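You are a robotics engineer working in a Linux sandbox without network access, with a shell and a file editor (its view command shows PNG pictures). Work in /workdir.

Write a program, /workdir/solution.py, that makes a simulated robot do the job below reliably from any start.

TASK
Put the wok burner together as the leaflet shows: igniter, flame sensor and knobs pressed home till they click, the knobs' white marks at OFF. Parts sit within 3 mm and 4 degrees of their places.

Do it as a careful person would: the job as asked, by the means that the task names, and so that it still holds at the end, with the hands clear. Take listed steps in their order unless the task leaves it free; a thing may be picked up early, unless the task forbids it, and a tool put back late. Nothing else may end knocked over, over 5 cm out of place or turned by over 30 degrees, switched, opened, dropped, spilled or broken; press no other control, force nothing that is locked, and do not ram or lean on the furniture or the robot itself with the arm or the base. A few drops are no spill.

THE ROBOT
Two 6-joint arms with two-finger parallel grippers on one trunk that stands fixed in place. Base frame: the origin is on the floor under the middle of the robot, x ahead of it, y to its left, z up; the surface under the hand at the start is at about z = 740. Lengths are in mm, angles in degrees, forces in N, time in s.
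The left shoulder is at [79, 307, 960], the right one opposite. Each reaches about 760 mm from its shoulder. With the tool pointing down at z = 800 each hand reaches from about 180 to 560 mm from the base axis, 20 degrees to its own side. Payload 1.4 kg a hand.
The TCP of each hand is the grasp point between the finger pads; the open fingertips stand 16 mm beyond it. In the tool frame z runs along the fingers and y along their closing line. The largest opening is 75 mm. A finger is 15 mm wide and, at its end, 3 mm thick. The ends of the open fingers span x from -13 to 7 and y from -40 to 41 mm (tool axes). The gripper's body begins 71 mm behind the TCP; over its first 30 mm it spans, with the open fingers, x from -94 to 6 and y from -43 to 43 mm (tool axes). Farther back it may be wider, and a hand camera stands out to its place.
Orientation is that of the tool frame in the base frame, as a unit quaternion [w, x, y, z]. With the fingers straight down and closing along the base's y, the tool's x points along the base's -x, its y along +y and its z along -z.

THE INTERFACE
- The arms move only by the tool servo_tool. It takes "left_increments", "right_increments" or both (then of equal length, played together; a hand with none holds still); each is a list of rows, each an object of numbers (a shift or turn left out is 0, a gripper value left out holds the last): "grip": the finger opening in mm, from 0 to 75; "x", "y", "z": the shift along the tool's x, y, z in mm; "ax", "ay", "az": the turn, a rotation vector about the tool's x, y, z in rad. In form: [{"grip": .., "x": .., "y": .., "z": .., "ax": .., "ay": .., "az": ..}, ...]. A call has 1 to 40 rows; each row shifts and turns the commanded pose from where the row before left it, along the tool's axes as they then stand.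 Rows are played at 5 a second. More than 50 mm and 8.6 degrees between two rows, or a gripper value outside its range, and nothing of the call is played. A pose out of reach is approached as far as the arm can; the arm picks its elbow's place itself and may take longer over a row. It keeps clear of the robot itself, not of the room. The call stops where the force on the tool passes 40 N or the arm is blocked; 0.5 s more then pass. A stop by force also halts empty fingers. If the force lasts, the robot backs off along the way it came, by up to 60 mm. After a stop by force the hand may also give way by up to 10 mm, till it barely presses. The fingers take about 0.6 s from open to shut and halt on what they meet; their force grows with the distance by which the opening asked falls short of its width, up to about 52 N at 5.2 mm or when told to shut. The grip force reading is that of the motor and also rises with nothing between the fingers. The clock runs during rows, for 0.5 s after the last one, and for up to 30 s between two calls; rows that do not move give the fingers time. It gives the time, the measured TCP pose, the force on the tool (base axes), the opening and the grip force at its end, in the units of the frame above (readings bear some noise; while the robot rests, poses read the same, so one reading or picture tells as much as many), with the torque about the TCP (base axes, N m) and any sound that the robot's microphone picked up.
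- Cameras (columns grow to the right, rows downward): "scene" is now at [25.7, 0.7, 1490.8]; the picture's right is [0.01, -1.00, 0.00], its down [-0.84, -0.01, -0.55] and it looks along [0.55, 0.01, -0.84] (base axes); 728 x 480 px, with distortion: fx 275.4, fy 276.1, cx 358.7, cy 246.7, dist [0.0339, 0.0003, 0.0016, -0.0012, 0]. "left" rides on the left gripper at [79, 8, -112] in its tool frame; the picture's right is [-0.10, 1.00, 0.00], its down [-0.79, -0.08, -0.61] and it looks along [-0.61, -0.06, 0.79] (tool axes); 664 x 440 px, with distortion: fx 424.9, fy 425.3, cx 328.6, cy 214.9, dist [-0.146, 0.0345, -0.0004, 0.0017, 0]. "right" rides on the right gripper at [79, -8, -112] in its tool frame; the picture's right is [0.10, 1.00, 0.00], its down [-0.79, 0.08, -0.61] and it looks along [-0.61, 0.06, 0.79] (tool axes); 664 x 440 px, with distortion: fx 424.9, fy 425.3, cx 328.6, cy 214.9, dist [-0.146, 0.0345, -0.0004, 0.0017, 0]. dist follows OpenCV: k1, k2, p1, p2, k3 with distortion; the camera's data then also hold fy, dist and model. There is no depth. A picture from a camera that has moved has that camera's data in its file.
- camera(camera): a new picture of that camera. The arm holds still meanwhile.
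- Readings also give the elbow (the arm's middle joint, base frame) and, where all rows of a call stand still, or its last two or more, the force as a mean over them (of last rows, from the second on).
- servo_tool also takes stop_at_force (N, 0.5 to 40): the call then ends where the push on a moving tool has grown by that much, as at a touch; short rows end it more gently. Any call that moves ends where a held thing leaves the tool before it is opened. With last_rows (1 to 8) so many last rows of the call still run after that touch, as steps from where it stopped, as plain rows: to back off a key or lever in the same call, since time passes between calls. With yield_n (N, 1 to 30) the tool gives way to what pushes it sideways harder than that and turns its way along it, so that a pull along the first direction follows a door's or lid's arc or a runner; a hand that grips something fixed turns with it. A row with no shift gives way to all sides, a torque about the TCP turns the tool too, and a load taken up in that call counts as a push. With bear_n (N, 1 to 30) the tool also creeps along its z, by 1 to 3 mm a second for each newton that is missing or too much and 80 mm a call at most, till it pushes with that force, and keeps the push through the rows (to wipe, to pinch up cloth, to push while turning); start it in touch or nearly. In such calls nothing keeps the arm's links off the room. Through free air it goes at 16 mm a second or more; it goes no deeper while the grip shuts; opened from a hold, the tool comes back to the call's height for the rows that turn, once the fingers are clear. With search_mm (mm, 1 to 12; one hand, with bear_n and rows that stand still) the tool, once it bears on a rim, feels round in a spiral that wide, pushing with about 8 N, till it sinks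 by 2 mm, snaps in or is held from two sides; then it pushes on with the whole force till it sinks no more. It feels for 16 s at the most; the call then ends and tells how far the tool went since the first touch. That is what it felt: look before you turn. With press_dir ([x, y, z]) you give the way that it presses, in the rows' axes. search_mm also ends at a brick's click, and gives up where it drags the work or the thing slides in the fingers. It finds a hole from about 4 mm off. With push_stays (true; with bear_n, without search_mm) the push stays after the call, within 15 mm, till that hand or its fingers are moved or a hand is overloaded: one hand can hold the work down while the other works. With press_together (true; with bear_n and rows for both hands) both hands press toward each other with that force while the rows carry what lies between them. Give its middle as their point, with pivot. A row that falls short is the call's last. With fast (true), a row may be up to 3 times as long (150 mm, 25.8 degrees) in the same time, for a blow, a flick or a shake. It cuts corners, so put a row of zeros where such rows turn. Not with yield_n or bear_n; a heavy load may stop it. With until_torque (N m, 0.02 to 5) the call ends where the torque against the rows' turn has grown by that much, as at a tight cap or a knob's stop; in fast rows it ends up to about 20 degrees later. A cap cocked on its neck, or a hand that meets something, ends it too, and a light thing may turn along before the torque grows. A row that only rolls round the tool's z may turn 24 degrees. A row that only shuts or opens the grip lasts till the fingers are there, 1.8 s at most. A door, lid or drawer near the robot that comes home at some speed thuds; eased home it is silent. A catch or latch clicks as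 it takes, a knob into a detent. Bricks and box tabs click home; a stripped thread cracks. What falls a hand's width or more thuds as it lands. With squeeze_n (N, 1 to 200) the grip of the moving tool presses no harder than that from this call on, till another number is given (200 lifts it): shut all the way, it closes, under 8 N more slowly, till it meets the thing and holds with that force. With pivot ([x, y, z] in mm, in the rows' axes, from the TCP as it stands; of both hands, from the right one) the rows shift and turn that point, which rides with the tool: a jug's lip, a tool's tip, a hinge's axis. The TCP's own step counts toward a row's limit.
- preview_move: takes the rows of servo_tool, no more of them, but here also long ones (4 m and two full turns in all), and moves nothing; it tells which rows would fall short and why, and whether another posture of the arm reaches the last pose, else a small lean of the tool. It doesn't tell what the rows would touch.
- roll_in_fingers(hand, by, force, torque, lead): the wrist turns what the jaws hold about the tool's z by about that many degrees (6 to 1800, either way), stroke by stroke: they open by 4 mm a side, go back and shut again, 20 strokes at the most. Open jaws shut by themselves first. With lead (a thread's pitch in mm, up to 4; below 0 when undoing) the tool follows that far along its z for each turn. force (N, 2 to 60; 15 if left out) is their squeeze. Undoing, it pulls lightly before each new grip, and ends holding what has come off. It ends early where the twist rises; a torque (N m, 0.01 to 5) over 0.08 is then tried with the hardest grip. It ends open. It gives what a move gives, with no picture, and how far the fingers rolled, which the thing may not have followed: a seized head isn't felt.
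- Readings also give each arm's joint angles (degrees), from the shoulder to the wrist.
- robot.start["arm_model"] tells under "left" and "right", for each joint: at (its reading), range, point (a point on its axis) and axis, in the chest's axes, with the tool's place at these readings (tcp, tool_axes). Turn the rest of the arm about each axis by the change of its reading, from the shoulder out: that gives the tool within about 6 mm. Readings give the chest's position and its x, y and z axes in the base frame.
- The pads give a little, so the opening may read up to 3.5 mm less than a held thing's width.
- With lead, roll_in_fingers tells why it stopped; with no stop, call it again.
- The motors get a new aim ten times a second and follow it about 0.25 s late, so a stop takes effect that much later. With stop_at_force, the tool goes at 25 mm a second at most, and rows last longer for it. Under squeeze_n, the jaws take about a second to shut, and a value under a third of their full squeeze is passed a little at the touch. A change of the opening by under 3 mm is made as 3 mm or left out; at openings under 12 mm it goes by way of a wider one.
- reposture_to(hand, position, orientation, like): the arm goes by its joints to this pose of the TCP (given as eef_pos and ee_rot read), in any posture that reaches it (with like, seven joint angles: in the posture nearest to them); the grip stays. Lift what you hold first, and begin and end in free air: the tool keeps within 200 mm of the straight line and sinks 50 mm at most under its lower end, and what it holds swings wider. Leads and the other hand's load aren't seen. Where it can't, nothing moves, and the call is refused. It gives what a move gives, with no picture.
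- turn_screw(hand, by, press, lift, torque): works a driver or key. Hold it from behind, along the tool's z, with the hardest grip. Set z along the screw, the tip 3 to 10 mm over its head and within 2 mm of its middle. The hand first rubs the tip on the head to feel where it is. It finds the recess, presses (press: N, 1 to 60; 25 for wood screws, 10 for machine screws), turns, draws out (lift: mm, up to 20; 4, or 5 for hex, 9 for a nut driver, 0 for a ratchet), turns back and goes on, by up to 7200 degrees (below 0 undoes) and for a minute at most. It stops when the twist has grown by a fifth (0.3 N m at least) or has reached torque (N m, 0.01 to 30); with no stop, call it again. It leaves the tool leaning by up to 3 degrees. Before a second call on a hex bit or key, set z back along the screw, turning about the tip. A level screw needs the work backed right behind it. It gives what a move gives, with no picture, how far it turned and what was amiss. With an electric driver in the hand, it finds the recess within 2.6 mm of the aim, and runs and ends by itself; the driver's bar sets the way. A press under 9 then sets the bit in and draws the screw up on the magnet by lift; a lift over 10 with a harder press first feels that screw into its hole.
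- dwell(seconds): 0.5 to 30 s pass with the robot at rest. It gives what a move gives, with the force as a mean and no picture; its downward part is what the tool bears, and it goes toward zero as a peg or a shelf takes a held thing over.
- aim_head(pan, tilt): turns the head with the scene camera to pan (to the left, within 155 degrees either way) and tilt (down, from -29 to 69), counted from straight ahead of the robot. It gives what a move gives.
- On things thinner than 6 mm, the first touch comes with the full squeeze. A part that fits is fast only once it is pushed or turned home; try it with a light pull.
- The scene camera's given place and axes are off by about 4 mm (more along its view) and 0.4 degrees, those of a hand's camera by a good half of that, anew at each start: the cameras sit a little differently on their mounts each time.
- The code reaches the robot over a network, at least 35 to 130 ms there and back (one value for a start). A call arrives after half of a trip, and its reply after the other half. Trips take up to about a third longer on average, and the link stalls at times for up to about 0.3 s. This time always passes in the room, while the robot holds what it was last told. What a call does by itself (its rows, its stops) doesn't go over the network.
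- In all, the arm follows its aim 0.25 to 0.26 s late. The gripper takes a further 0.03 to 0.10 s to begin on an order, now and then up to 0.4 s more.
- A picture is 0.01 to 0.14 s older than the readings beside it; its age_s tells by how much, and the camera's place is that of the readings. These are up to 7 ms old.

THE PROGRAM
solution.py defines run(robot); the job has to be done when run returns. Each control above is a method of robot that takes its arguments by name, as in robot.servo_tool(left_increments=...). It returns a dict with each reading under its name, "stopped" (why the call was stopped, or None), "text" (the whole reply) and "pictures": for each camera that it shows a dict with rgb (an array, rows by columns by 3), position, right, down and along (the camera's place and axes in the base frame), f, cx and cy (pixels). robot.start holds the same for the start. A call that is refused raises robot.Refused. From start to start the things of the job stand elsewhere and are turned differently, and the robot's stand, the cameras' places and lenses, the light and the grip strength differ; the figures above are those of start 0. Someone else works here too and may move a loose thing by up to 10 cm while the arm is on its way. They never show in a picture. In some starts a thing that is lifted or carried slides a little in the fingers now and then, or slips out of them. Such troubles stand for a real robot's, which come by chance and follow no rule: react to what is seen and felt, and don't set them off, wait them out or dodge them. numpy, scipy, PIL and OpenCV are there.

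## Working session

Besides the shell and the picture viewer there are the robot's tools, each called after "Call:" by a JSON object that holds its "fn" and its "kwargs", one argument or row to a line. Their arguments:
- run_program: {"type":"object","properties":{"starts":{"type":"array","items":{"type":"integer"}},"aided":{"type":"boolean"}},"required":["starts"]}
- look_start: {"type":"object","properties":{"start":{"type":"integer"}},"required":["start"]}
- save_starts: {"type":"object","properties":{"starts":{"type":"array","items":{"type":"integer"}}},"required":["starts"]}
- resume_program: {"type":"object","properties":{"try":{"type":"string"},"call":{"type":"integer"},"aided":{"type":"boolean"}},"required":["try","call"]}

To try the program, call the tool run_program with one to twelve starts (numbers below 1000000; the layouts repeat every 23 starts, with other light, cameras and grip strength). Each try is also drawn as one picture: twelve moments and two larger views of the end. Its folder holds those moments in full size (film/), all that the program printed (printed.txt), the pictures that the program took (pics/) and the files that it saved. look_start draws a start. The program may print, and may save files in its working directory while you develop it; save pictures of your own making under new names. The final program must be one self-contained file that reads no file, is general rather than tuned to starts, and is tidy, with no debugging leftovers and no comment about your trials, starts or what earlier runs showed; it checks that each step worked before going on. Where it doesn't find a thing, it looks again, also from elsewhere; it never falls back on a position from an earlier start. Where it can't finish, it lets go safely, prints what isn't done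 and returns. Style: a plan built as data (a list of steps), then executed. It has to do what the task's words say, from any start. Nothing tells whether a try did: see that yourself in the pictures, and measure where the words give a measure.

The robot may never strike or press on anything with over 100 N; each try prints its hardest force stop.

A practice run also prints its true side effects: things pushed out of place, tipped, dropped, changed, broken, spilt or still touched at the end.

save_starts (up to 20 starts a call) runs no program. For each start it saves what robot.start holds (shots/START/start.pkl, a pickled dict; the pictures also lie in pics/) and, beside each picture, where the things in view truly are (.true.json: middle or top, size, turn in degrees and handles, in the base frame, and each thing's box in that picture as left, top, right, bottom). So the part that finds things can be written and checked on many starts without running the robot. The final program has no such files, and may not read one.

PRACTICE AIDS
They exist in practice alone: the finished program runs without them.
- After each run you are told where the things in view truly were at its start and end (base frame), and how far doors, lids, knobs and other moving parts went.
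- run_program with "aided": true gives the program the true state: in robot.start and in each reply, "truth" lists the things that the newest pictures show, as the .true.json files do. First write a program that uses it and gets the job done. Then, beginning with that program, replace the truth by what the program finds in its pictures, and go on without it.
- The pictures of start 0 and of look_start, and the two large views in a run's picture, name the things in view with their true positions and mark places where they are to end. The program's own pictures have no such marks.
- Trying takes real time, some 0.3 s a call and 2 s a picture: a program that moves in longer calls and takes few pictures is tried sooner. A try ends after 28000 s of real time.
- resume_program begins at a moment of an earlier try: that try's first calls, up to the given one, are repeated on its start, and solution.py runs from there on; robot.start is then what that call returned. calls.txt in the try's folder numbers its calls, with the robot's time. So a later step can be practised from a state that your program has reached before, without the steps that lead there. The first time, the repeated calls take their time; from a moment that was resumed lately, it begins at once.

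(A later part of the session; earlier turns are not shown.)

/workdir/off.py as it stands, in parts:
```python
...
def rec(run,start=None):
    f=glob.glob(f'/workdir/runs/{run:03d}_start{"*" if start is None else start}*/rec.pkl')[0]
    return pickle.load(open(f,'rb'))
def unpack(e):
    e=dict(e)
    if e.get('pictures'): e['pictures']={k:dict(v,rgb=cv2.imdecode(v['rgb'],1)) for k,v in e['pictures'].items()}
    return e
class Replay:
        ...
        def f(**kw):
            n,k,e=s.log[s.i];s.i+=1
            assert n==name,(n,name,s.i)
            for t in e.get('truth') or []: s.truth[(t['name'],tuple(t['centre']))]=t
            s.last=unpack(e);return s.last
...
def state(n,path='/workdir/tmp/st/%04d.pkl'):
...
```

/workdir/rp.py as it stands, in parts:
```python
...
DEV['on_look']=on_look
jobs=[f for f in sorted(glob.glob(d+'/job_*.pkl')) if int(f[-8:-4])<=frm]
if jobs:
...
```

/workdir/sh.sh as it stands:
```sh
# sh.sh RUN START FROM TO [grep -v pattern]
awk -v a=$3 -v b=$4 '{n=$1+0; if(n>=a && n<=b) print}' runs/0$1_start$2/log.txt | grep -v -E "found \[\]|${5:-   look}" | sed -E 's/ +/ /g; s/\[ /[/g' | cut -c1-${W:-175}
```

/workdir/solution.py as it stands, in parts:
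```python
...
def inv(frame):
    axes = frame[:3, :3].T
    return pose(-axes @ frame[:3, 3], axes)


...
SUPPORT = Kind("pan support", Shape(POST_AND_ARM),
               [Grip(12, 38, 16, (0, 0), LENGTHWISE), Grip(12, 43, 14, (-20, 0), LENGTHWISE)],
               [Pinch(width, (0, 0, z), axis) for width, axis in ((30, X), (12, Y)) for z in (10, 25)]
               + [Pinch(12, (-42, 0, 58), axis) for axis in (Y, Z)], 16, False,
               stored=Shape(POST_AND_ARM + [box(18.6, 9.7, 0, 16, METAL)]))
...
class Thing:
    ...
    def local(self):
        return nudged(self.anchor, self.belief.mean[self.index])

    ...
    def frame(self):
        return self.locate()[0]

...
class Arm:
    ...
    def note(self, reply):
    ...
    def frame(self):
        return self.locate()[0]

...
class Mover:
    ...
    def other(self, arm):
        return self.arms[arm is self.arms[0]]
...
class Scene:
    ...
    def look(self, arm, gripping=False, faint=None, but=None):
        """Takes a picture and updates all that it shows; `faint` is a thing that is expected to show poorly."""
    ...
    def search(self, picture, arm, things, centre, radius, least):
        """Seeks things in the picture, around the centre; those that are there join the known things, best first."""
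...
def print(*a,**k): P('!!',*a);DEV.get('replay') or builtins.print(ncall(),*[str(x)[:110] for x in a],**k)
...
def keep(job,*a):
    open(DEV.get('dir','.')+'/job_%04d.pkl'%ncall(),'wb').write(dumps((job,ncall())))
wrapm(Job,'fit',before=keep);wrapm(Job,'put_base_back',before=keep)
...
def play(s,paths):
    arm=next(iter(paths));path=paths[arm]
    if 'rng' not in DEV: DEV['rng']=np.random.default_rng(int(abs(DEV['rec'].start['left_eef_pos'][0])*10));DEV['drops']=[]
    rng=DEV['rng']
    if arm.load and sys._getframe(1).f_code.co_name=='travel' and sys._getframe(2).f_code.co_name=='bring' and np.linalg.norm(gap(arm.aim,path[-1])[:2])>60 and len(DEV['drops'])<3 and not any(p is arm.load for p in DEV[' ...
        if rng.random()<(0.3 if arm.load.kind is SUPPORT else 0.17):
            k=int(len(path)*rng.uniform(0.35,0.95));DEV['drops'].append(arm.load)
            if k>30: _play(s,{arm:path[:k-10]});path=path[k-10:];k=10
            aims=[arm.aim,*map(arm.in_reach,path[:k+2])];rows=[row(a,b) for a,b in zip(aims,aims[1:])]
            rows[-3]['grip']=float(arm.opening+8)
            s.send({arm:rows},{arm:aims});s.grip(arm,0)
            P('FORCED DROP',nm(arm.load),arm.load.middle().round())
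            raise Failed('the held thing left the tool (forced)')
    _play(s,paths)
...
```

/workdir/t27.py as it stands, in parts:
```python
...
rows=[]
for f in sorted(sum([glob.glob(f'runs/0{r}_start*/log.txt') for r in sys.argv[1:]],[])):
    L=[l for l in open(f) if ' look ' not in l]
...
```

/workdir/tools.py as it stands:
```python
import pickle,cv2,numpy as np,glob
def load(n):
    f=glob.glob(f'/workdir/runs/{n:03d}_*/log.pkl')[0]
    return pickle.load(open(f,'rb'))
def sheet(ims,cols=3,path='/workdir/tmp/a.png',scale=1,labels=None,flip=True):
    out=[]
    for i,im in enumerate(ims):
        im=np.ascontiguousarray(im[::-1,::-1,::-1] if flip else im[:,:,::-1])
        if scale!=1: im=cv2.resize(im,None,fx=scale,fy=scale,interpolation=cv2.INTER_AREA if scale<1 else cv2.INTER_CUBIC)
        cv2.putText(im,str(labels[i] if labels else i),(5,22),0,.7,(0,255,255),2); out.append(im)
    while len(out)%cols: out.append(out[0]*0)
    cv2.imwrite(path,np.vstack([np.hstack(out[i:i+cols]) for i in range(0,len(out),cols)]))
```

Call:
{"fn": "run_program", "kwargs": {
  "starts": [133,134,135,136,137,138,139],
  "aided": true
}}

```text
start 133: the program ran to its end; ended at 9607 s after 2064 calls; force stops 0; side effects: none; picture: runs/039_start133/film.png
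truly, at the start (base frame, mm): wok burner base middle [597.0, 97.0, 783.0], turned -92.0 degrees; burner body middle [597.0, 352.0, 762.0], turned -86.0 degrees; outer crown middle [437.0, 341.0, 752.0], turned -86.0 degrees; outer cap ring middle [509.0, 469.0, 750.0], turned -86.0 degrees; inner crown middle [618.0, 488.0, 758.0], turned -86.0 degrees; inner cap middle [393.0, 473.0, 751.0], turned -86.0 degrees; pan support middle [454.0, -143.0, 777.0], turned -88.0 degrees; pan support middle [458.0, -263.0, 777.0], turned -88.0 degrees; pan support middle [529.0, -141.0, 777.0], turned -88.0 degrees; pan support middle [533.0, -261.0, 777.0], turned -88.0 degrees; igniter pin middle [384.0, -143.0, 765.0], turned -88.0 degrees; flame sensor middle [387.0, -243.0, 765.0], turned -88.0 degrees; gas knob middle [729.0, -122.0, 755.0], turned 44.0 degrees; gas knob middle [610.0, -275.0, 759.0], turned 67.0 degrees; burner parts tray middle [508.0, 401.0, 745.0], turned -86.0 degrees; burner parts tray middle [491.0, -199.0, 750.0], turned -88.0 degrees
truly, at the end (base frame, mm): wok burner base middle [598.0, 98.0, 783.0], turned -92.0 degrees; burner body middle [628.0, 98.0, 828.0], turned -117.0 degrees; outer crown middle [627.0, 99.0, 834.0], turned -116.0 degrees; outer cap ring middle [627.0, 100.0, 842.0], turned -103.0 degrees; inner crown middle [628.0, 98.0, 840.0], turned -148.0 degrees; inner cap middle [628.0, 98.0, 854.0], turned -162.0 degrees; pan support middle [688.0, 154.0, 843.0], turned 43.0 degrees; pan support middle [685.0, 37.0, 843.0], turned -46.0 degrees; pan support middle [572.0, 157.0, 843.0], turned 133.0 degrees; pan support middle [568.0, 40.0, 843.0], turned -137.0 degrees; igniter pin middle [631.0, 169.0, 831.0], turned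 -73.0 degrees; flame sensor middle [626.0, 25.0, 831.0], turned -59.0 degrees; gas knob middle [487.0, 46.0, 829.0], turned -92.0 degrees; gas knob middle [490.0, 156.0, 829.0], turned -92.0 degrees; burner parts tray middle [489.0, -199.0, 750.0], turned -88.0 degrees; burner parts tray middle [508.0, 401.0, 745.0], turned -86.0 degrees
214 Trying to fit the outer cap ring: a move was stopped in row 5 (left hand): the held thing left the tool; the c
233 Trying to fit the outer cap ring: the held thing left the tool (forced).
442 Trying to fit the pan support: the held thing left the tool (forced).
807 Trying to fit the pan support: the hand is held up.
1181 Trying to fit the pan support: it does not seem to be where it was.
1495 Trying to fit the pan support: a move was refused: row 7 steps farther than a row can; nothing moved.
1516 Trying to fit the pan support: the hand is held up.
1655 Trying to fit the pan support: the held thing left the tool (forced).
2061 The burner is put together.

start 134: the program ran to its end; ended at 2112 s after 1068 calls; force stops 0; side effects: none; picture: runs/039_start134/film.png
truly, at the start (base frame, mm): wok burner base middle [637.0, 97.0, 783.0], turned -82.0 degrees; burner body middle [575.0, 351.0, 762.0], turned -91.0 degrees; outer crown middle [415.0, 353.0, 752.0], turned -91.0 degrees; outer cap ring middle [497.0, 475.0, 750.0], turned -91.0 degrees; inner crown middle [607.0, 485.0, 758.0], turned -91.0 degrees; inner cap middle [382.0, 489.0, 751.0], turned -91.0 degrees; pan support middle [460.0, -147.0, 777.0], turned -90.0 degrees; pan support middle [460.0, -267.0, 777.0], turned -90.0 degrees; pan support middle [535.0, -147.0, 777.0], turned -90.0 degrees; pan support middle [535.0,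 -267.0, 777.0], turned -90.0 degrees; igniter pin middle [390.0, -145.0, 765.0], turned -90.0 degrees; flame sensor middle [390.0, -245.0, 765.0], turned -90.0 degrees; gas knob middle [697.0, -158.0, 755.0], turned -21.0 degrees; gas knob middle [619.0, -193.0, 759.0], turned 107.0 degrees; burner parts tray middle [495.0, -205.0, 750.0], turned -90.0 degrees; burner parts tray middle [491.0, 407.0, 745.0], turned -91.0 degrees
truly, at the end (base frame, mm): wok burner base middle [635.0, 101.0, 783.0], turned -81.0 degrees; burner body middle [664.0, 105.0, 828.0], turned -113.0 degrees; outer crown middle [663.0, 106.0, 834.0], turned -111.0 degrees; outer cap ring middle [662.0, 106.0, 842.0], turned -161.0 degrees; inner crown middle [663.0, 105.0, 840.0], turned -68.0 degrees; inner cap middle [662.0, 106.0, 854.0], turned -144.0 degrees; pan support middle [597.0, 154.0, 843.0], turned 143.0 degrees; pan support middle [731.0, 57.0, 843.0], turned -36.0 degrees; pan support middle [615.0, 39.0, 843.0], turned -126.0 degrees; pan support middle [713.0, 173.0, 843.0], turned 52.0 degrees; igniter pin middle [653.0, 177.0, 831.0], turned -82.0 degrees; flame sensor middle [675.0, 35.0, 831.0], turned -63.0 degrees; gas knob middle [534.0, 30.0, 829.0], turned -81.0 degrees; gas knob middle [517.0, 138.0, 829.0], turned -81.0 degrees; burner parts tray middle [495.0, -205.0, 750.0], turned -90.0 degrees; burner parts tray middle [491.0, 407.0, 745.0], turned -91.0 degrees
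86 Trying to fit the igniter: it does not seem to be where it was.
147 Trying to fit the flame sensor: the held thing left the tool (forced).
154 Trying to fit the flame sensor: no hand can take it.
281 Trying to fit the outer cap ring: the held thing left the tool (forced).
363 Trying to fit the inner crown: the held thing left the tool (forced).
608 Trying to fit the pan support: it does not go in.
1067 The burner is put together.

start 135: the program ran to its end; ended at 5638 s after 1094 calls; force stops 0; side effects: none; picture: runs/039_start135/film.png
truly, at the start (base frame, mm): wok burner base middle [606.0, 150.0, 783.0], turned -93.0 degrees; burner body middle [572.0, 395.0, 762.0], turned -90.0 degrees; outer crown middle [412.0, 395.0, 752.0], turned -90.0 degrees; outer cap ring middle [493.0, 518.0, 750.0], turned -90.0 degrees; inner crown middle [603.0, 530.0, 758.0], turned -90.0 degrees; inner cap middle [378.0, 530.0, 751.0], turned -90.0 degrees; pan support middle [460.0, -98.0, 777.0], turned -90.0 degrees; pan support middle [460.0, -218.0, 777.0], turned -90.0 degrees; pan support middle [535.0, -98.0, 777.0], turned -90.0 degrees; pan support middle [535.0, -218.0, 777.0], turned -90.0 degrees; igniter pin middle [390.0, -95.0, 765.0], turned -90.0 degrees; flame sensor middle [390.0, -195.0, 765.0], turned -90.0 degrees; gas knob middle [627.0, -132.0, 759.0], turned -12.0 degrees; gas knob middle [754.0, -211.0, 755.0], turned 7.0 degrees; burner parts tray middle [487.0, 450.0, 745.0], turned -90.0 degrees; burner parts tray middle [495.0, -155.0, 750.0], turned -90.0 degrees
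truly, at the end (base frame, mm): wok burner base middle [607.0, 148.0, 783.0], turned -94.0 degrees; burner body middle [636.0, 147.0, 828.0], turned -122.0 degrees; outer crown middle [635.0, 147.0, 834.0], turned -121.0 degrees; outer cap ring middle [635.0, 147.0, 842.0], turned -167.0 degrees; inner crown middle [635.0, 147.0, 840.0], turned -126.0 degrees; inner cap middle [634.0, 147.0, 854.0], turned -154.0 degrees; pan support middle [460.0, -217.0, 777.0], turned -90.0 degrees; pan support middle [535.0, -97.0, 777.0], turned -90.0 degrees; pan support middle [535.0, -217.0, 777.0], turned -90.0 degrees; igniter pin middle [641.0, 218.0, 831.0], turned -71.0 degrees; flame sensor middle [632.0, 75.0, 831.0], turned -64.0 degrees; gas knob middle [627.0, -132.0, 759.0], turned -12.0 degrees; gas knob middle [754.0, -211.0, 755.0], turned 7.0 degrees; burner parts tray middle [487.0, 450.0, 745.0], turned -90.0 degrees; burner parts tray middle [495.0, -155.0, 750.0], turned -90.0 degrees
94 Trying to fit the igniter: the held thing left the tool (forced).
335 Trying to fit the pan support: the held thing left the tool (forced).
652 Trying to fit the pan support: it does not seem to be where it was.
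992 Trying to fit the pan support: no hand can take it.
1011 Trying to fit the pan support: no hand can take it.
1024 Trying to fit the pan support: no hand can take it.
1037 Trying to fit the pan support: no hand can take it.
1093 Not done: fit the pan support, fit the pan support, fit the pan support, fit the pan support, fit the knob, fi

start 136: the program ran to its end; ended at 13044 s after 2370 calls; force stops 0; side effects: none; picture: runs/039_start136/film.png
truly, at the start (base frame, mm): wok burner base middle [649.0, 108.0, 783.0], turned -86.0 degrees; burner body middle [580.0, 358.0, 762.0], turned -89.0 degrees; outer crown middle [420.0, 356.0, 752.0], turned -89.0 degrees; outer cap ring middle [498.0, 480.0, 750.0], turned -89.0 degrees; inner crown middle [608.0, 493.0, 758.0], turned -89.0 degrees; inner cap middle [383.0, 490.0, 751.0], turned -89.0 degrees; pan support middle [452.0, -149.0, 777.0], turned -92.0 degrees; pan support middle [447.0, -269.0, 777.0], turned -92.0 degrees; pan support middle [527.0, -152.0, 777.0], turned -92.0 degrees; pan support middle [522.0, -272.0, 777.0], turned -92.0 degrees; igniter pin middle [382.0, -144.0, 765.0], turned -92.0 degrees; flame sensor middle [378.0, -244.0, 765.0], turned -92.0 degrees; gas knob middle [694.0, -167.0, 755.0], turned -69.0 degrees; gas knob middle [614.0, -249.0, 759.0], turned -124.0 degrees; burner parts tray middle [494.0, 412.0, 745.0], turned -89.0 degrees; burner parts tray middle [485.0, -208.0, 750.0], turned -92.0 degrees
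truly, at the end (base frame, mm): wok burner base middle [649.0, 109.0, 783.0], turned -86.0 degrees; burner body middle [678.0, 111.0, 828.0], turned -92.0 degrees; outer crown middle [677.0, 112.0, 834.0], turned -131.0 degrees; outer cap ring middle [676.0, 111.0, 842.0], turned -142.0 degrees; inner crown middle [677.0, 111.0, 840.0], turned 176.0 degrees; inner cap middle [677.0, 112.0, 854.0], turned -166.0 degrees; pan support middle [616.0, 165.0, 843.0], turned 139.0 degrees; pan support middle [741.0, 57.0, 843.0], turned -40.0 degrees; pan support middle [557.0, 91.0, 816.0], turned -27.0 degrees; pan support middle [733.0, 174.0, 843.0], turned 49.0 degrees; igniter pin middle [673.0, 183.0, 831.0], turned -89.0 degrees; flame sensor middle [684.0, 40.0, 831.0], turned -60.0 degrees; gas knob middle [694.0, -167.0, 755.0], turned -69.0 degrees; gas knob middle [614.0, -249.0, 759.0], turned -124.0 degrees; burner parts tray middle [485.0, -208.0, 750.0], turned -92.0 degrees; burner parts tray middle [494.0, 412.0, 745.0], turned -89.0 degrees
154 Trying to fit the burner body: the held thing left the tool (forced).
161 Trying to fit the burner body: no hand can take it.
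407 Trying to fit the pan support: the held thing left the tool (forced).
621 Trying to fit the pan support: the held thing left the tool (forced).
951 Trying to fit the pan support: it does not seem to be where it was.
1288 Trying to fit the pan support: it does not seem to be where it was.
1654 Trying to fit the pan support: it does not seem to be where it was.
1984 Trying to fit the pan support: it does not seem to be where it was.
2316 Trying to fit the pan support: it does not seem to be where it was.
2369 Not done: fit the pan support, fit the knob, fit the knob

start 137: the program ran to its end; ended at 1517 s after 805 calls; force stops 0; side effects: none; picture: runs/039_start137/film.png
truly, at the start (base frame, mm): wok burner base middle [658.0, 53.0, 783.0], turned 5.0 degrees; burner body middle [593.0, 302.0, 762.0], turned -90.0 degrees; outer crown middle [433.0, 301.0, 752.0], turned -90.0 degrees; outer cap ring middle [512.0, 425.0, 750.0], turned -90.0 degrees; inner crown middle [622.0, 438.0, 758.0], turned -90.0 degrees; inner cap middle [397.0, 436.0, 751.0], turned -90.0 degrees; pan support middle [460.0, -198.0, 777.0], turned -90.0 degrees; pan support middle [460.0, -318.0, 777.0], turned -90.0 degrees; pan support middle [535.0, -198.0, 777.0], turned -90.0 degrees; pan support middle [535.0, -318.0, 777.0], turned -90.0 degrees; igniter pin middle [390.0, -195.0, 765.0], turned -90.0 degrees; flame sensor middle [390.0, -295.0, 765.0], turned -90.0 degrees; gas knob middle [624.0, -154.0, 759.0], turned 19.0 degrees; gas knob middle [608.0, -241.0, 759.0], turned -40.0 degrees; burner parts tray middle [508.0, 357.0, 745.0], turned -90.0 degrees; burner parts tray middle [495.0, -255.0, 750.0], turned -90.0 degrees
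truly, at the end (base frame, mm): wok burner base middle [654.0, 49.0, 783.0], turned 3.0 degrees; burner body middle [652.0, 78.0, 828.0], turned -116.0 degrees; outer crown middle [651.0, 78.0, 834.0], turned -129.0 degrees; outer cap ring middle [650.0, 77.0, 842.0], turned -146.0 degrees; inner crown middle [651.0, 78.0, 840.0], turned -52.0 degrees; inner cap middle [650.0, 78.0, 854.0], turned -107.0 degrees; pan support middle [591.0, 134.0, 843.0], turned 138.0 degrees; pan support middle [708.0, 140.0, 843.0], turned 48.0 degrees; pan support middle [596.0, 17.0, 843.0], turned -132.0 degrees; pan support middle [713.0, 23.0, 843.0], turned -42.0 degrees; igniter pin middle [580.0, 75.0, 831.0], turned -72.0 degrees; flame sensor middle [724.0, 82.0, 831.0], turned -41.0 degrees; gas knob middle [604.0, -64.0, 829.0], turned 2.0 degrees; gas knob middle [714.0, -59.0, 829.0], turned 2.0 degrees; burner parts tray middle [495.0, -255.0, 750.0], turned -90.0 degrees; burner parts tray middle [508.0, 357.0, 745.0], turned -90.0 degrees
271 Trying to fit the inner crown: the held thing left the tool (forced).
368 Trying to fit the inner cap: the held thing left the tool (forced).
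422 Trying to fit the pan support: the held thing left the tool (forced).
804 The burner is put together.

start 138: the program ran to its end; ended at 1490 s after 682 calls; force stops 0; side effects: none; picture: runs/039_start138/film.png
truly, at the start (base frame, mm): wok burner base middle [607.0, -52.0, 783.0], turned -99.0 degrees; burner body middle [580.0, 212.0, 762.0], turned -89.0 degrees; outer crown middle [420.0, 209.0, 752.0], turned -89.0 degrees; outer cap ring middle [497.0, 333.0, 750.0], turned -89.0 degrees; inner crown middle [607.0, 347.0, 758.0], turned -89.0 degrees; inner cap middle [382.0, 343.0, 751.0], turned -89.0 degrees; pan support middle [449.0, -300.0, 777.0], turned -91.0 degrees; pan support middle [448.0, -419.0, 777.0], turned -91.0 degrees; pan support middle [524.0, -300.0, 777.0], turned -91.0 degrees; pan support middle [523.0, -420.0, 777.0], turned -91.0 degrees; igniter pin middle [379.0, -296.0, 765.0], turned -91.0 degrees; flame sensor middle [378.0, -396.0, 765.0], turned -91.0 degrees; gas knob middle [787.0, -281.0, 755.0], turned 121.0 degrees; gas knob middle [599.0, -445.0, 759.0], turned 145.0 degrees; burner parts tray middle [494.0, 265.0, 745.0], turned -89.0 degrees; burner parts tray middle [483.0, -357.0, 750.0], turned -91.0 degrees
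truly, at the end (base frame, mm): wok burner base middle [603.0, -51.0, 783.0], turned -99.0 degrees; burner body middle [631.0, -56.0, 828.0], turned -127.0 degrees; outer crown middle [631.0, -56.0, 834.0], turned -110.0 degrees; outer cap ring middle [630.0, -57.0, 842.0], turned 155.0 degrees; inner crown middle [631.0, -56.0, 840.0], turned -157.0 degrees; inner cap middle [631.0, -56.0, 854.0], turned -167.0 degrees; pan support middle [584.0, 11.0, 843.0], turned 126.0 degrees; pan support middle [699.0, -7.0, 843.0], turned 36.0 degrees; pan support middle [565.0, -104.0, 843.0], turned -143.0 degrees; pan support middle [680.0, -123.0, 843.0], turned -53.0 degrees; igniter pin middle [644.0, 15.0, 831.0], turned -65.0 degrees; flame sensor middle [621.0, -127.0, 831.0], turned -69.0 degrees; gas knob middle [485.0, -88.0, 829.0], turned -99.0 degrees; gas knob middle [503.0, 21.0, 829.0], turned -99.0 degrees; burner parts tray middle [494.0, 265.0, 745.0], turned -89.0 degrees; burner parts tray middle [483.0, -357.0, 750.0], turned -91.0 degrees
200 Trying to fit the outer cap ring: it does not seem to be where it was.
272 Trying to fit the inner cap: the held thing left the tool (forced).
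603 Trying to fit the knob: it does not seem to be where it was.
681 The burner is put together.

start 139: the program ran to its end; ended at 2765 s after 1027 calls; force stops 0; side effects: none; picture: runs/039_start139/film.png
truly, at the start (base frame, mm): wok burner base middle [605.0, -4.0, 783.0], turned -93.0 degrees; burner body middle [535.0, 261.0, 762.0], turned -90.0 degrees; outer crown middle [375.0, 260.0, 752.0], turned -90.0 degrees; outer cap ring middle [454.0, 383.0, 750.0], turned -90.0 degrees; inner crown middle [564.0, 396.0, 758.0], turned -90.0 degrees; inner cap middle [339.0, 395.0, 751.0], turned -90.0 degrees; pan support middle [410.0, -248.0, 777.0], turned -90.0 degrees; pan support middle [410.0, -368.0, 777.0], turned -90.0 degrees; pan support middle [485.0, -248.0, 777.0], turned -90.0 degrees; pan support middle [485.0, -368.0, 777.0], turned -90.0 degrees; igniter pin middle [340.0, -245.0, 765.0], turned -90.0 degrees; flame sensor middle [340.0, -345.0, 765.0], turned -90.0 degrees; gas knob middle [561.0, -288.0, 759.0], turned -119.0 degrees; gas knob middle [648.0, -298.0, 755.0], turned -134.0 degrees; burner parts tray middle [449.0, 315.0, 745.0], turned -90.0 degrees; burner parts tray middle [445.0, -305.0, 750.0], turned -90.0 degrees
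truly, at the end (base frame, mm): wok burner base middle [607.0, -7.0, 783.0], turned -93.0 degrees; burner body middle [636.0, -8.0, 828.0], turned -106.0 degrees; outer crown middle [636.0, -8.0, 834.0], turned -107.0 degrees; outer cap ring middle [636.0, -9.0, 842.0], turned -168.0 degrees; inner crown middle [635.0, -8.0, 840.0], turned -120.0 degrees; inner cap middle [635.0, -8.0, 854.0], turned -136.0 degrees; pan support middle [581.0, 52.0, 843.0], turned 132.0 degrees; pan support middle [692.0, -70.0, 843.0], turned -48.0 degrees; pan support middle [575.0, -64.0, 843.0], turned -138.0 degrees; pan support middle [697.0, 47.0, 843.0], turned 42.0 degrees; igniter pin middle [640.0, 63.0, 831.0], turned -49.0 degrees; flame sensor middle [633.0, -81.0, 831.0], turned -61.0 degrees; gas knob middle [499.0, 53.0, 829.0], turned -93.0 degrees; gas knob middle [494.0, -57.0, 829.0], turned -95.0 degrees; burner parts tray middle [450.0, 315.0, 745.0], turned -90.0 degrees; burner parts tray middle [445.0, -305.0, 750.0], turned -90.0 degrees
92 Trying to fit the igniter: it does not seem to be where it was.
118 Trying to fit the igniter: the held thing left the tool (forced).
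424 Trying to fit the pan support: the held thing left the tool (forced).
621 Trying to fit the pan support: the held thing left the tool (forced).
932 Trying to fit the knob: the hand is held up.
1026 The burner is put together.
```

```bash
cd /workdir; for s in 133 135 136; do echo == $s; W=125 bash sh.sh 39 $s 300 2400 "look" | grep -E "DROP|MADE|TAKE|HAND|!!|DRAG" | sed -E 's/MADE OUT pan support//; s/Trying to fit the//' | awk '/DROP/{n=0} /TAKE|HAND|!!|DROP/{print;next} {n++; if(n<=2 || $6+0>0.6 || $7+0>0.6&&$7+0<1) print}' | head -42; done
```

```text
== 133
322 683 TAKE innap [393. 480. 744.] left w 42 lean 10 last [0. 0. 21.] cost 5
353 731 TAKE panrt [466. -159. 744.] left w 12 lean 40 last [-74. 104. 70.] cost 17
390 802 TAKE panrt [472. -278. 744.] right w 12 lean 20 stop [108. 30. 70.] cost 17
421 862 TAKE panrt [473. -4. 808.] left w 12 lean 35 last [74. 104. 70.] cost 9
441 900 FORCED DROP panrt [526. 40. 936.]
442 900 !!  pan support: the held thing left the tool (forced).
449 921  [515. 50. 855.] 0.46 [475. 38.9 837.3] tilt 17.1 yaw 1.6 []
455 965  [579. 50. 855.] 0.31 [532.9 11.7 867.4] tilt 98.3 yaw 33.3 []
788 3336 TAKE panrt [487. 43. 877.] right w 30 lean 150 stop [104. -94. 252.] cost 9
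807 3402 !!  pan support: the hand is held up.
1167 5915 TAKE panrt [490. 46. 877.] left w 30 lean 180 stop [104. -93. 261.] cost 11
1181 5975 !!  pan support: it does not seem to be where it was.
1432 7693 TAKE panrt [489. 45. 878.] left w 12 lean 180 stop [103. -94. 259.] cost 14
1448 7747 HANDOVER to right lean 30 at [350. -0.1 1000.5] tilt 97.4 yaw 17.2 cost 43
1495 7850 !!  pan support: a move was refused: row 7 steps farther than a row can; nothing moved.
1497 7859 TAKE panrt [491. 47. 877.] right w 30 lean 120 stop [103. -14. 282.] cost 17
1516 7897 !!  pan support: the hand is held up.
1523 7915  [519. 13. 863.] 0.63 [491.5 53.6 841.8] tilt 36.9 yaw -26.1 []
1523 7915 TAKE panrt [501. 27. 814.] left w 12 lean 90 stop [103. -93. 170.] cost 19
1534 7966 HANDOVER to right lean 45 at [350.2 0.2 910.7] tilt 47.0 yaw -132.3 cost 55
1572 8032 TAKE panrt [334. 102. 810.] left w 12 lean 30 last [74. 104. 70.] cost 15
1603 8088 TAKE panrt [539. -157. 744.] right w 12 lean 15 stop [74. -44. 70.] cost 16
1639 8152 TAKE panrt [400. 28. 809.] left w 12 lean 15 last [-74. -44. 70.] cost 7
1654 8183 FORCED DROP panrt [409. 93. 944.]
1655 8184 !!  pan support: the held thing left the tool (forced).
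1662 8203  [423. 96. 858.] 0.37 [377.1 46.6 838.7] tilt 94.6 yaw 178.0 [([466.0, 100.0, 842.0], -102.0, 0
1668 8247  [487. 96. 858.] 0.26 [443.5 131.1 865.4] tilt 114.2 yaw 35.7 [([467.0, 98.0, 828.0], -116.0, 0
1786 9049  [417. 67. 838.] 0.68 [415.5 72.6 841. ] tilt 16.2 yaw -154.5 [([409.0, 69.0, 839.0], -155.0, 1
1786 9049 TAKE panrt [387. 60. 816.] left w 12 lean 40 last [-74. -44. 70.] cost 11
1819 9134 TAKE panrt [544. -277. 744.] right w 12 lean 15 last [74. -44. 70.] cost 8
1853 9192 TAKE knoob [620. -268. 743.] right w 42 lean 25 stop [108. 30. 70.] cost 19
1886 9246 TAKE knoob [471. -5. 809.] left w 13 lean 20 last [-55. -110. 74.] cost 10
1953 9386 TAKE knoob [678. -136. 740.] right w 42 lean 40 stop [0. -110. 70.] cost 28
1982 9460 TAKE knoob [333. 101. 810.] left w 13 lean 10 last [55. -110. 74.] cost 8
2061 9607 !! The burner is put together.
== 135
314 620 TAKE panrt [458. -119. 744.] left w 12 lean 35 last [-74. 104. 70.] cost 10
334 660 FORCED DROP panrt [507. 166. 937.]
335 661 !!  pan support: the held thing left the tool (forced).
343 684  [492. 160. 867.] 0.21 [455.9 120.1 899.6] tilt 127.1 yaw -106.7 [([459.0, 145.0, 834.0], -117.0,
349 727  [556. 160. 867.] 0.43 [606. 143.8 781. ] tilt 72.0 yaw 62.9 []
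638 2770 TAKE panrt [543. 205. 871.] left w 30 lean 165 stop [146. -79. 249.] cost 8
652 2829 !!  pan support: it does not seem to be where it was.
665 2892  [623. 170. 847.] 0.61 [602.6 139.2 745.4] tilt 90.8 yaw -48.7 []
992 5195 !!  pan support: no hand can take it.
1011 5327 !!  pan support: no hand can take it.
1024 5421  [654. 144. 783.] 0.62 [603. 138.1 744.1] tilt 90.6 yaw -49.1 []
1024 5421 !!  pan support: no hand can take it.
1037 5516  [654. 145. 783.] 0.62 [603.4 137.7 743.9] tilt 90.6 yaw -49.1 []
1037 5516 !!  pan support: no hand can take it.
1093 5638 !! Not done: fit the pan support, fit the pan support, fit the pan support, fit the pan support, fit the knob, fit 
== 136
330 691 TAKE panrt [527. -308. 744.] right w 12 lean 10 stop [108. 30. 70.] cost 17
354 748 TAKE panrt [471. -20. 808.] left w 12 lean 25 last [-74. 104. 70.] cost 8
384 804 TAKE panrt [451. -305. 744.] right w 12 lean 10 stop [108. 30. 70.] cost 17
406 850 FORCED DROP panrt [434. -43. 938.]
407 851 !!  pan support: the held thing left the tool (forced).
414 868  [421. -42. 841.] 0.37 [408.3 -35.2 847.2] tilt 6.1 yaw 0.6 []
420 911  [485. -42. 841.] 0.27 [454. -76.9 804.8] tilt 36.4 yaw 174.1 []
444 1077  [389. -98. 841.] 0.79 [423.6 -91.9 756.6] tilt 99.9 yaw -20.7 []
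444 1077 TAKE panrt [456. -70. 762.] left w 12 lean 90 stop [86. -12. 171.] cost 8
463 1137 HANDOVER to right lean 15 at [430.3 0.1 911.1] tilt 52.4 yaw -30.6 cost 37
509 1209 TAKE panrt [333. 84. 810.] left w 12 lean 25 last [74. 104. 70.] cost 7
543 1266 TAKE panrt [459. -185. 744.] right w 12 lean 15 stop [74. -44. 70.] cost 14
574 1324 TAKE panrt [399. 11. 809.] left w 12 lean 5 last [-74. -44. 70.] cost 8
606 1382 TAKE panrt [534. -189. 744.] right w 12 lean 10 last [74. -44. 70.] cost 7
620 1411 FORCED DROP panrt [416. 26. 928.]
621 1412 !!  pan support: the held thing left the tool (forced).
628 1430  [426. 37. 859.] 0.42 [427.5 37.9 848.3] tilt 35.5 yaw -134.9 [([414.0, 49.0, 848.0], -134.0, 36
634 1473  [489. 37. 859.] 0.34 [462.9 -11.1 861.3] tilt 106.7 yaw 52.2 [([518.0, 43.0, 843.0], -43.0, 0),
937 3683 TAKE panrt [482. -27. 878.] right w 30 lean 120 stop [86. -13. 235.] cost 8
951 3733 !!  pan support: it does not seem to be where it was.
1271 5981 TAKE panrt [499. -26. 879.] left w 12 lean 150 stop [86. -12. 233.] cost 8
1288 6048 !!  pan support: it does not seem to be where it was.
1640 8511 TAKE panrt [496. -24. 876.] right w 30 lean 135 stop [86. -13. 244.] cost 11
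1654 8574 !!  pan support: it does not seem to be where it was.
1873 10059  [760. -467. 786.] 0.61 [697.8 -475.9 800.4] tilt 39.0 yaw -172.7 []
1970 10737 TAKE panrt [490. -25. 879.] right w 12 lean 135 stop [86. -13. 233.] cost 15
1984 10796 !!  pan support: it does not seem to be where it was.
2302 12888 TAKE panrt [497. -24. 877.] left w 12 lean 120 stop [86. -13. 234.] cost 14
2316 12951 !!  pan support: it does not seem to be where it was.
2369 13044 !! Not done: fit the pan support, fit the knob, fit the knob
```

```bash
cd /workdir && cat > t32.py <<'E'
# passive replay: collects the close views of every make_out after a support drop -> tmp/ds/RUN_START_CALL.pkl
import off,re,copy
from off import *
os.makedirs('tmp/ds',exist_ok=True)
def collect(run,start,most=12):
    d=f'/workdir/runs/{run:03d}_start{start}';log=rec(run,start)[1];lines=open(d+'/log.txt').read().split('\n')
    jobs=sorted(int(f[-8:-4]) for f in glob.glob(d+'/job_*.pkl'))
    drops=[int(l.split()[0]) for l in lines if 'pan support' in l and 'left the tool' in l and '!!' in l]
    for drop in drops:
        j=min(n for n in jobs if n>=drop);end=min([int(l.split()[0]) for l in lines if ' TAKE ' in l and int(l.split()[0])>j])
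        made={int(l.split()[0]):l for l in lines if 'MADE OUT' in l and j<int(l.split()[0])<=end}
        job=state(j,d+'/job_%04d.pkl');sc=job.scene
        part=[p for p in sc.parts if p.kind is SUPPORT and p.was_taken and p not in sc.things][0]
        V=[];T=[];out=[]
        for n in range(j+1,end+1):
            name,kw,e=log[n-1]
            if name!='camera':
                if 'left_eef_pos' in e:
                    for a in sc.mover.arms: a.note(e)
                continue
            arm=[a for a in sc.mover.arms if a.side==kw['camera']][0]
            class One:
                def camera(s,camera): return unpack(e)
            sc.robot=One();pic=sc.look(arm);cam=arm.camera.frame()
            V.append(dict(n=n,shot=e['pictures'][arm.side],cam=cam,own=[(round(arm.opening),inv(arm.camera.local()))],other=(round(sc.mover.other(arm).opening),inv(cam)@sc.mover.other(arm).frame()),things=[t.frame() for t in sc.things]))
            T+=[(n,t) for t in e.get('truth') or []]
            if n in made: out.append(dict(n=n,line=made[n],views=V[-3:],spot=np.array(eval('['+re.sub(r'\.\s+','.,',re.search(r'\[\s*(.*?)\]',made[n])[1])+']'))))
        pickle.dump(dict(job=j,dir=d,cases=out,truth=T,last=part.frame(),base=sc.base.frame()),open(f'tmp/ds/{run}_{start}_{drop}.pkl','wb'));print(run,start,drop,len(out),flush=True)
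for run,start in [(39,136),(39,133),(39,135),(39,137),(39,139),(37,127),(37,131),(37,132),(35,117),(35,122),(35,124),(33,111),(32,108)]:
    try: collect(run,start)
    except Exception as x: print(run,start,'ERR',repr(x),flush=True)
E
nohup nice python t32.py > tmp/t32.txt 2>&1 &
cat src/[a-y]_*.py > solution.py && python -c "exec(open('solution.py').read())" && awk 'length>125' solution.py | wc -l; awk 'length>130' solution.py | cut -c1-60; grep -n -i -E "truth|pickle|open\(|debug|trial" solution.py | head; sleep 45; cat tmp/t32.txt
```

```text
10
            fits = is_new and len(offers) < 12 and clearance
1051:    trial, eye, ratings, evidence = Thing(belief, shape), Thing(belief, None), [], 1.0
1053:        trial.put(belief, guess, np.zeros(6))
1054:        trial.loosen(sigmas(3, 8), shape.middle)
1057:            trial.learn(eye, trial.fit(picture, eye, others))
1058:        guess = trial.frame()
1061:        fit = trial.fit(picture, eye, others)
39 136 407 6
```

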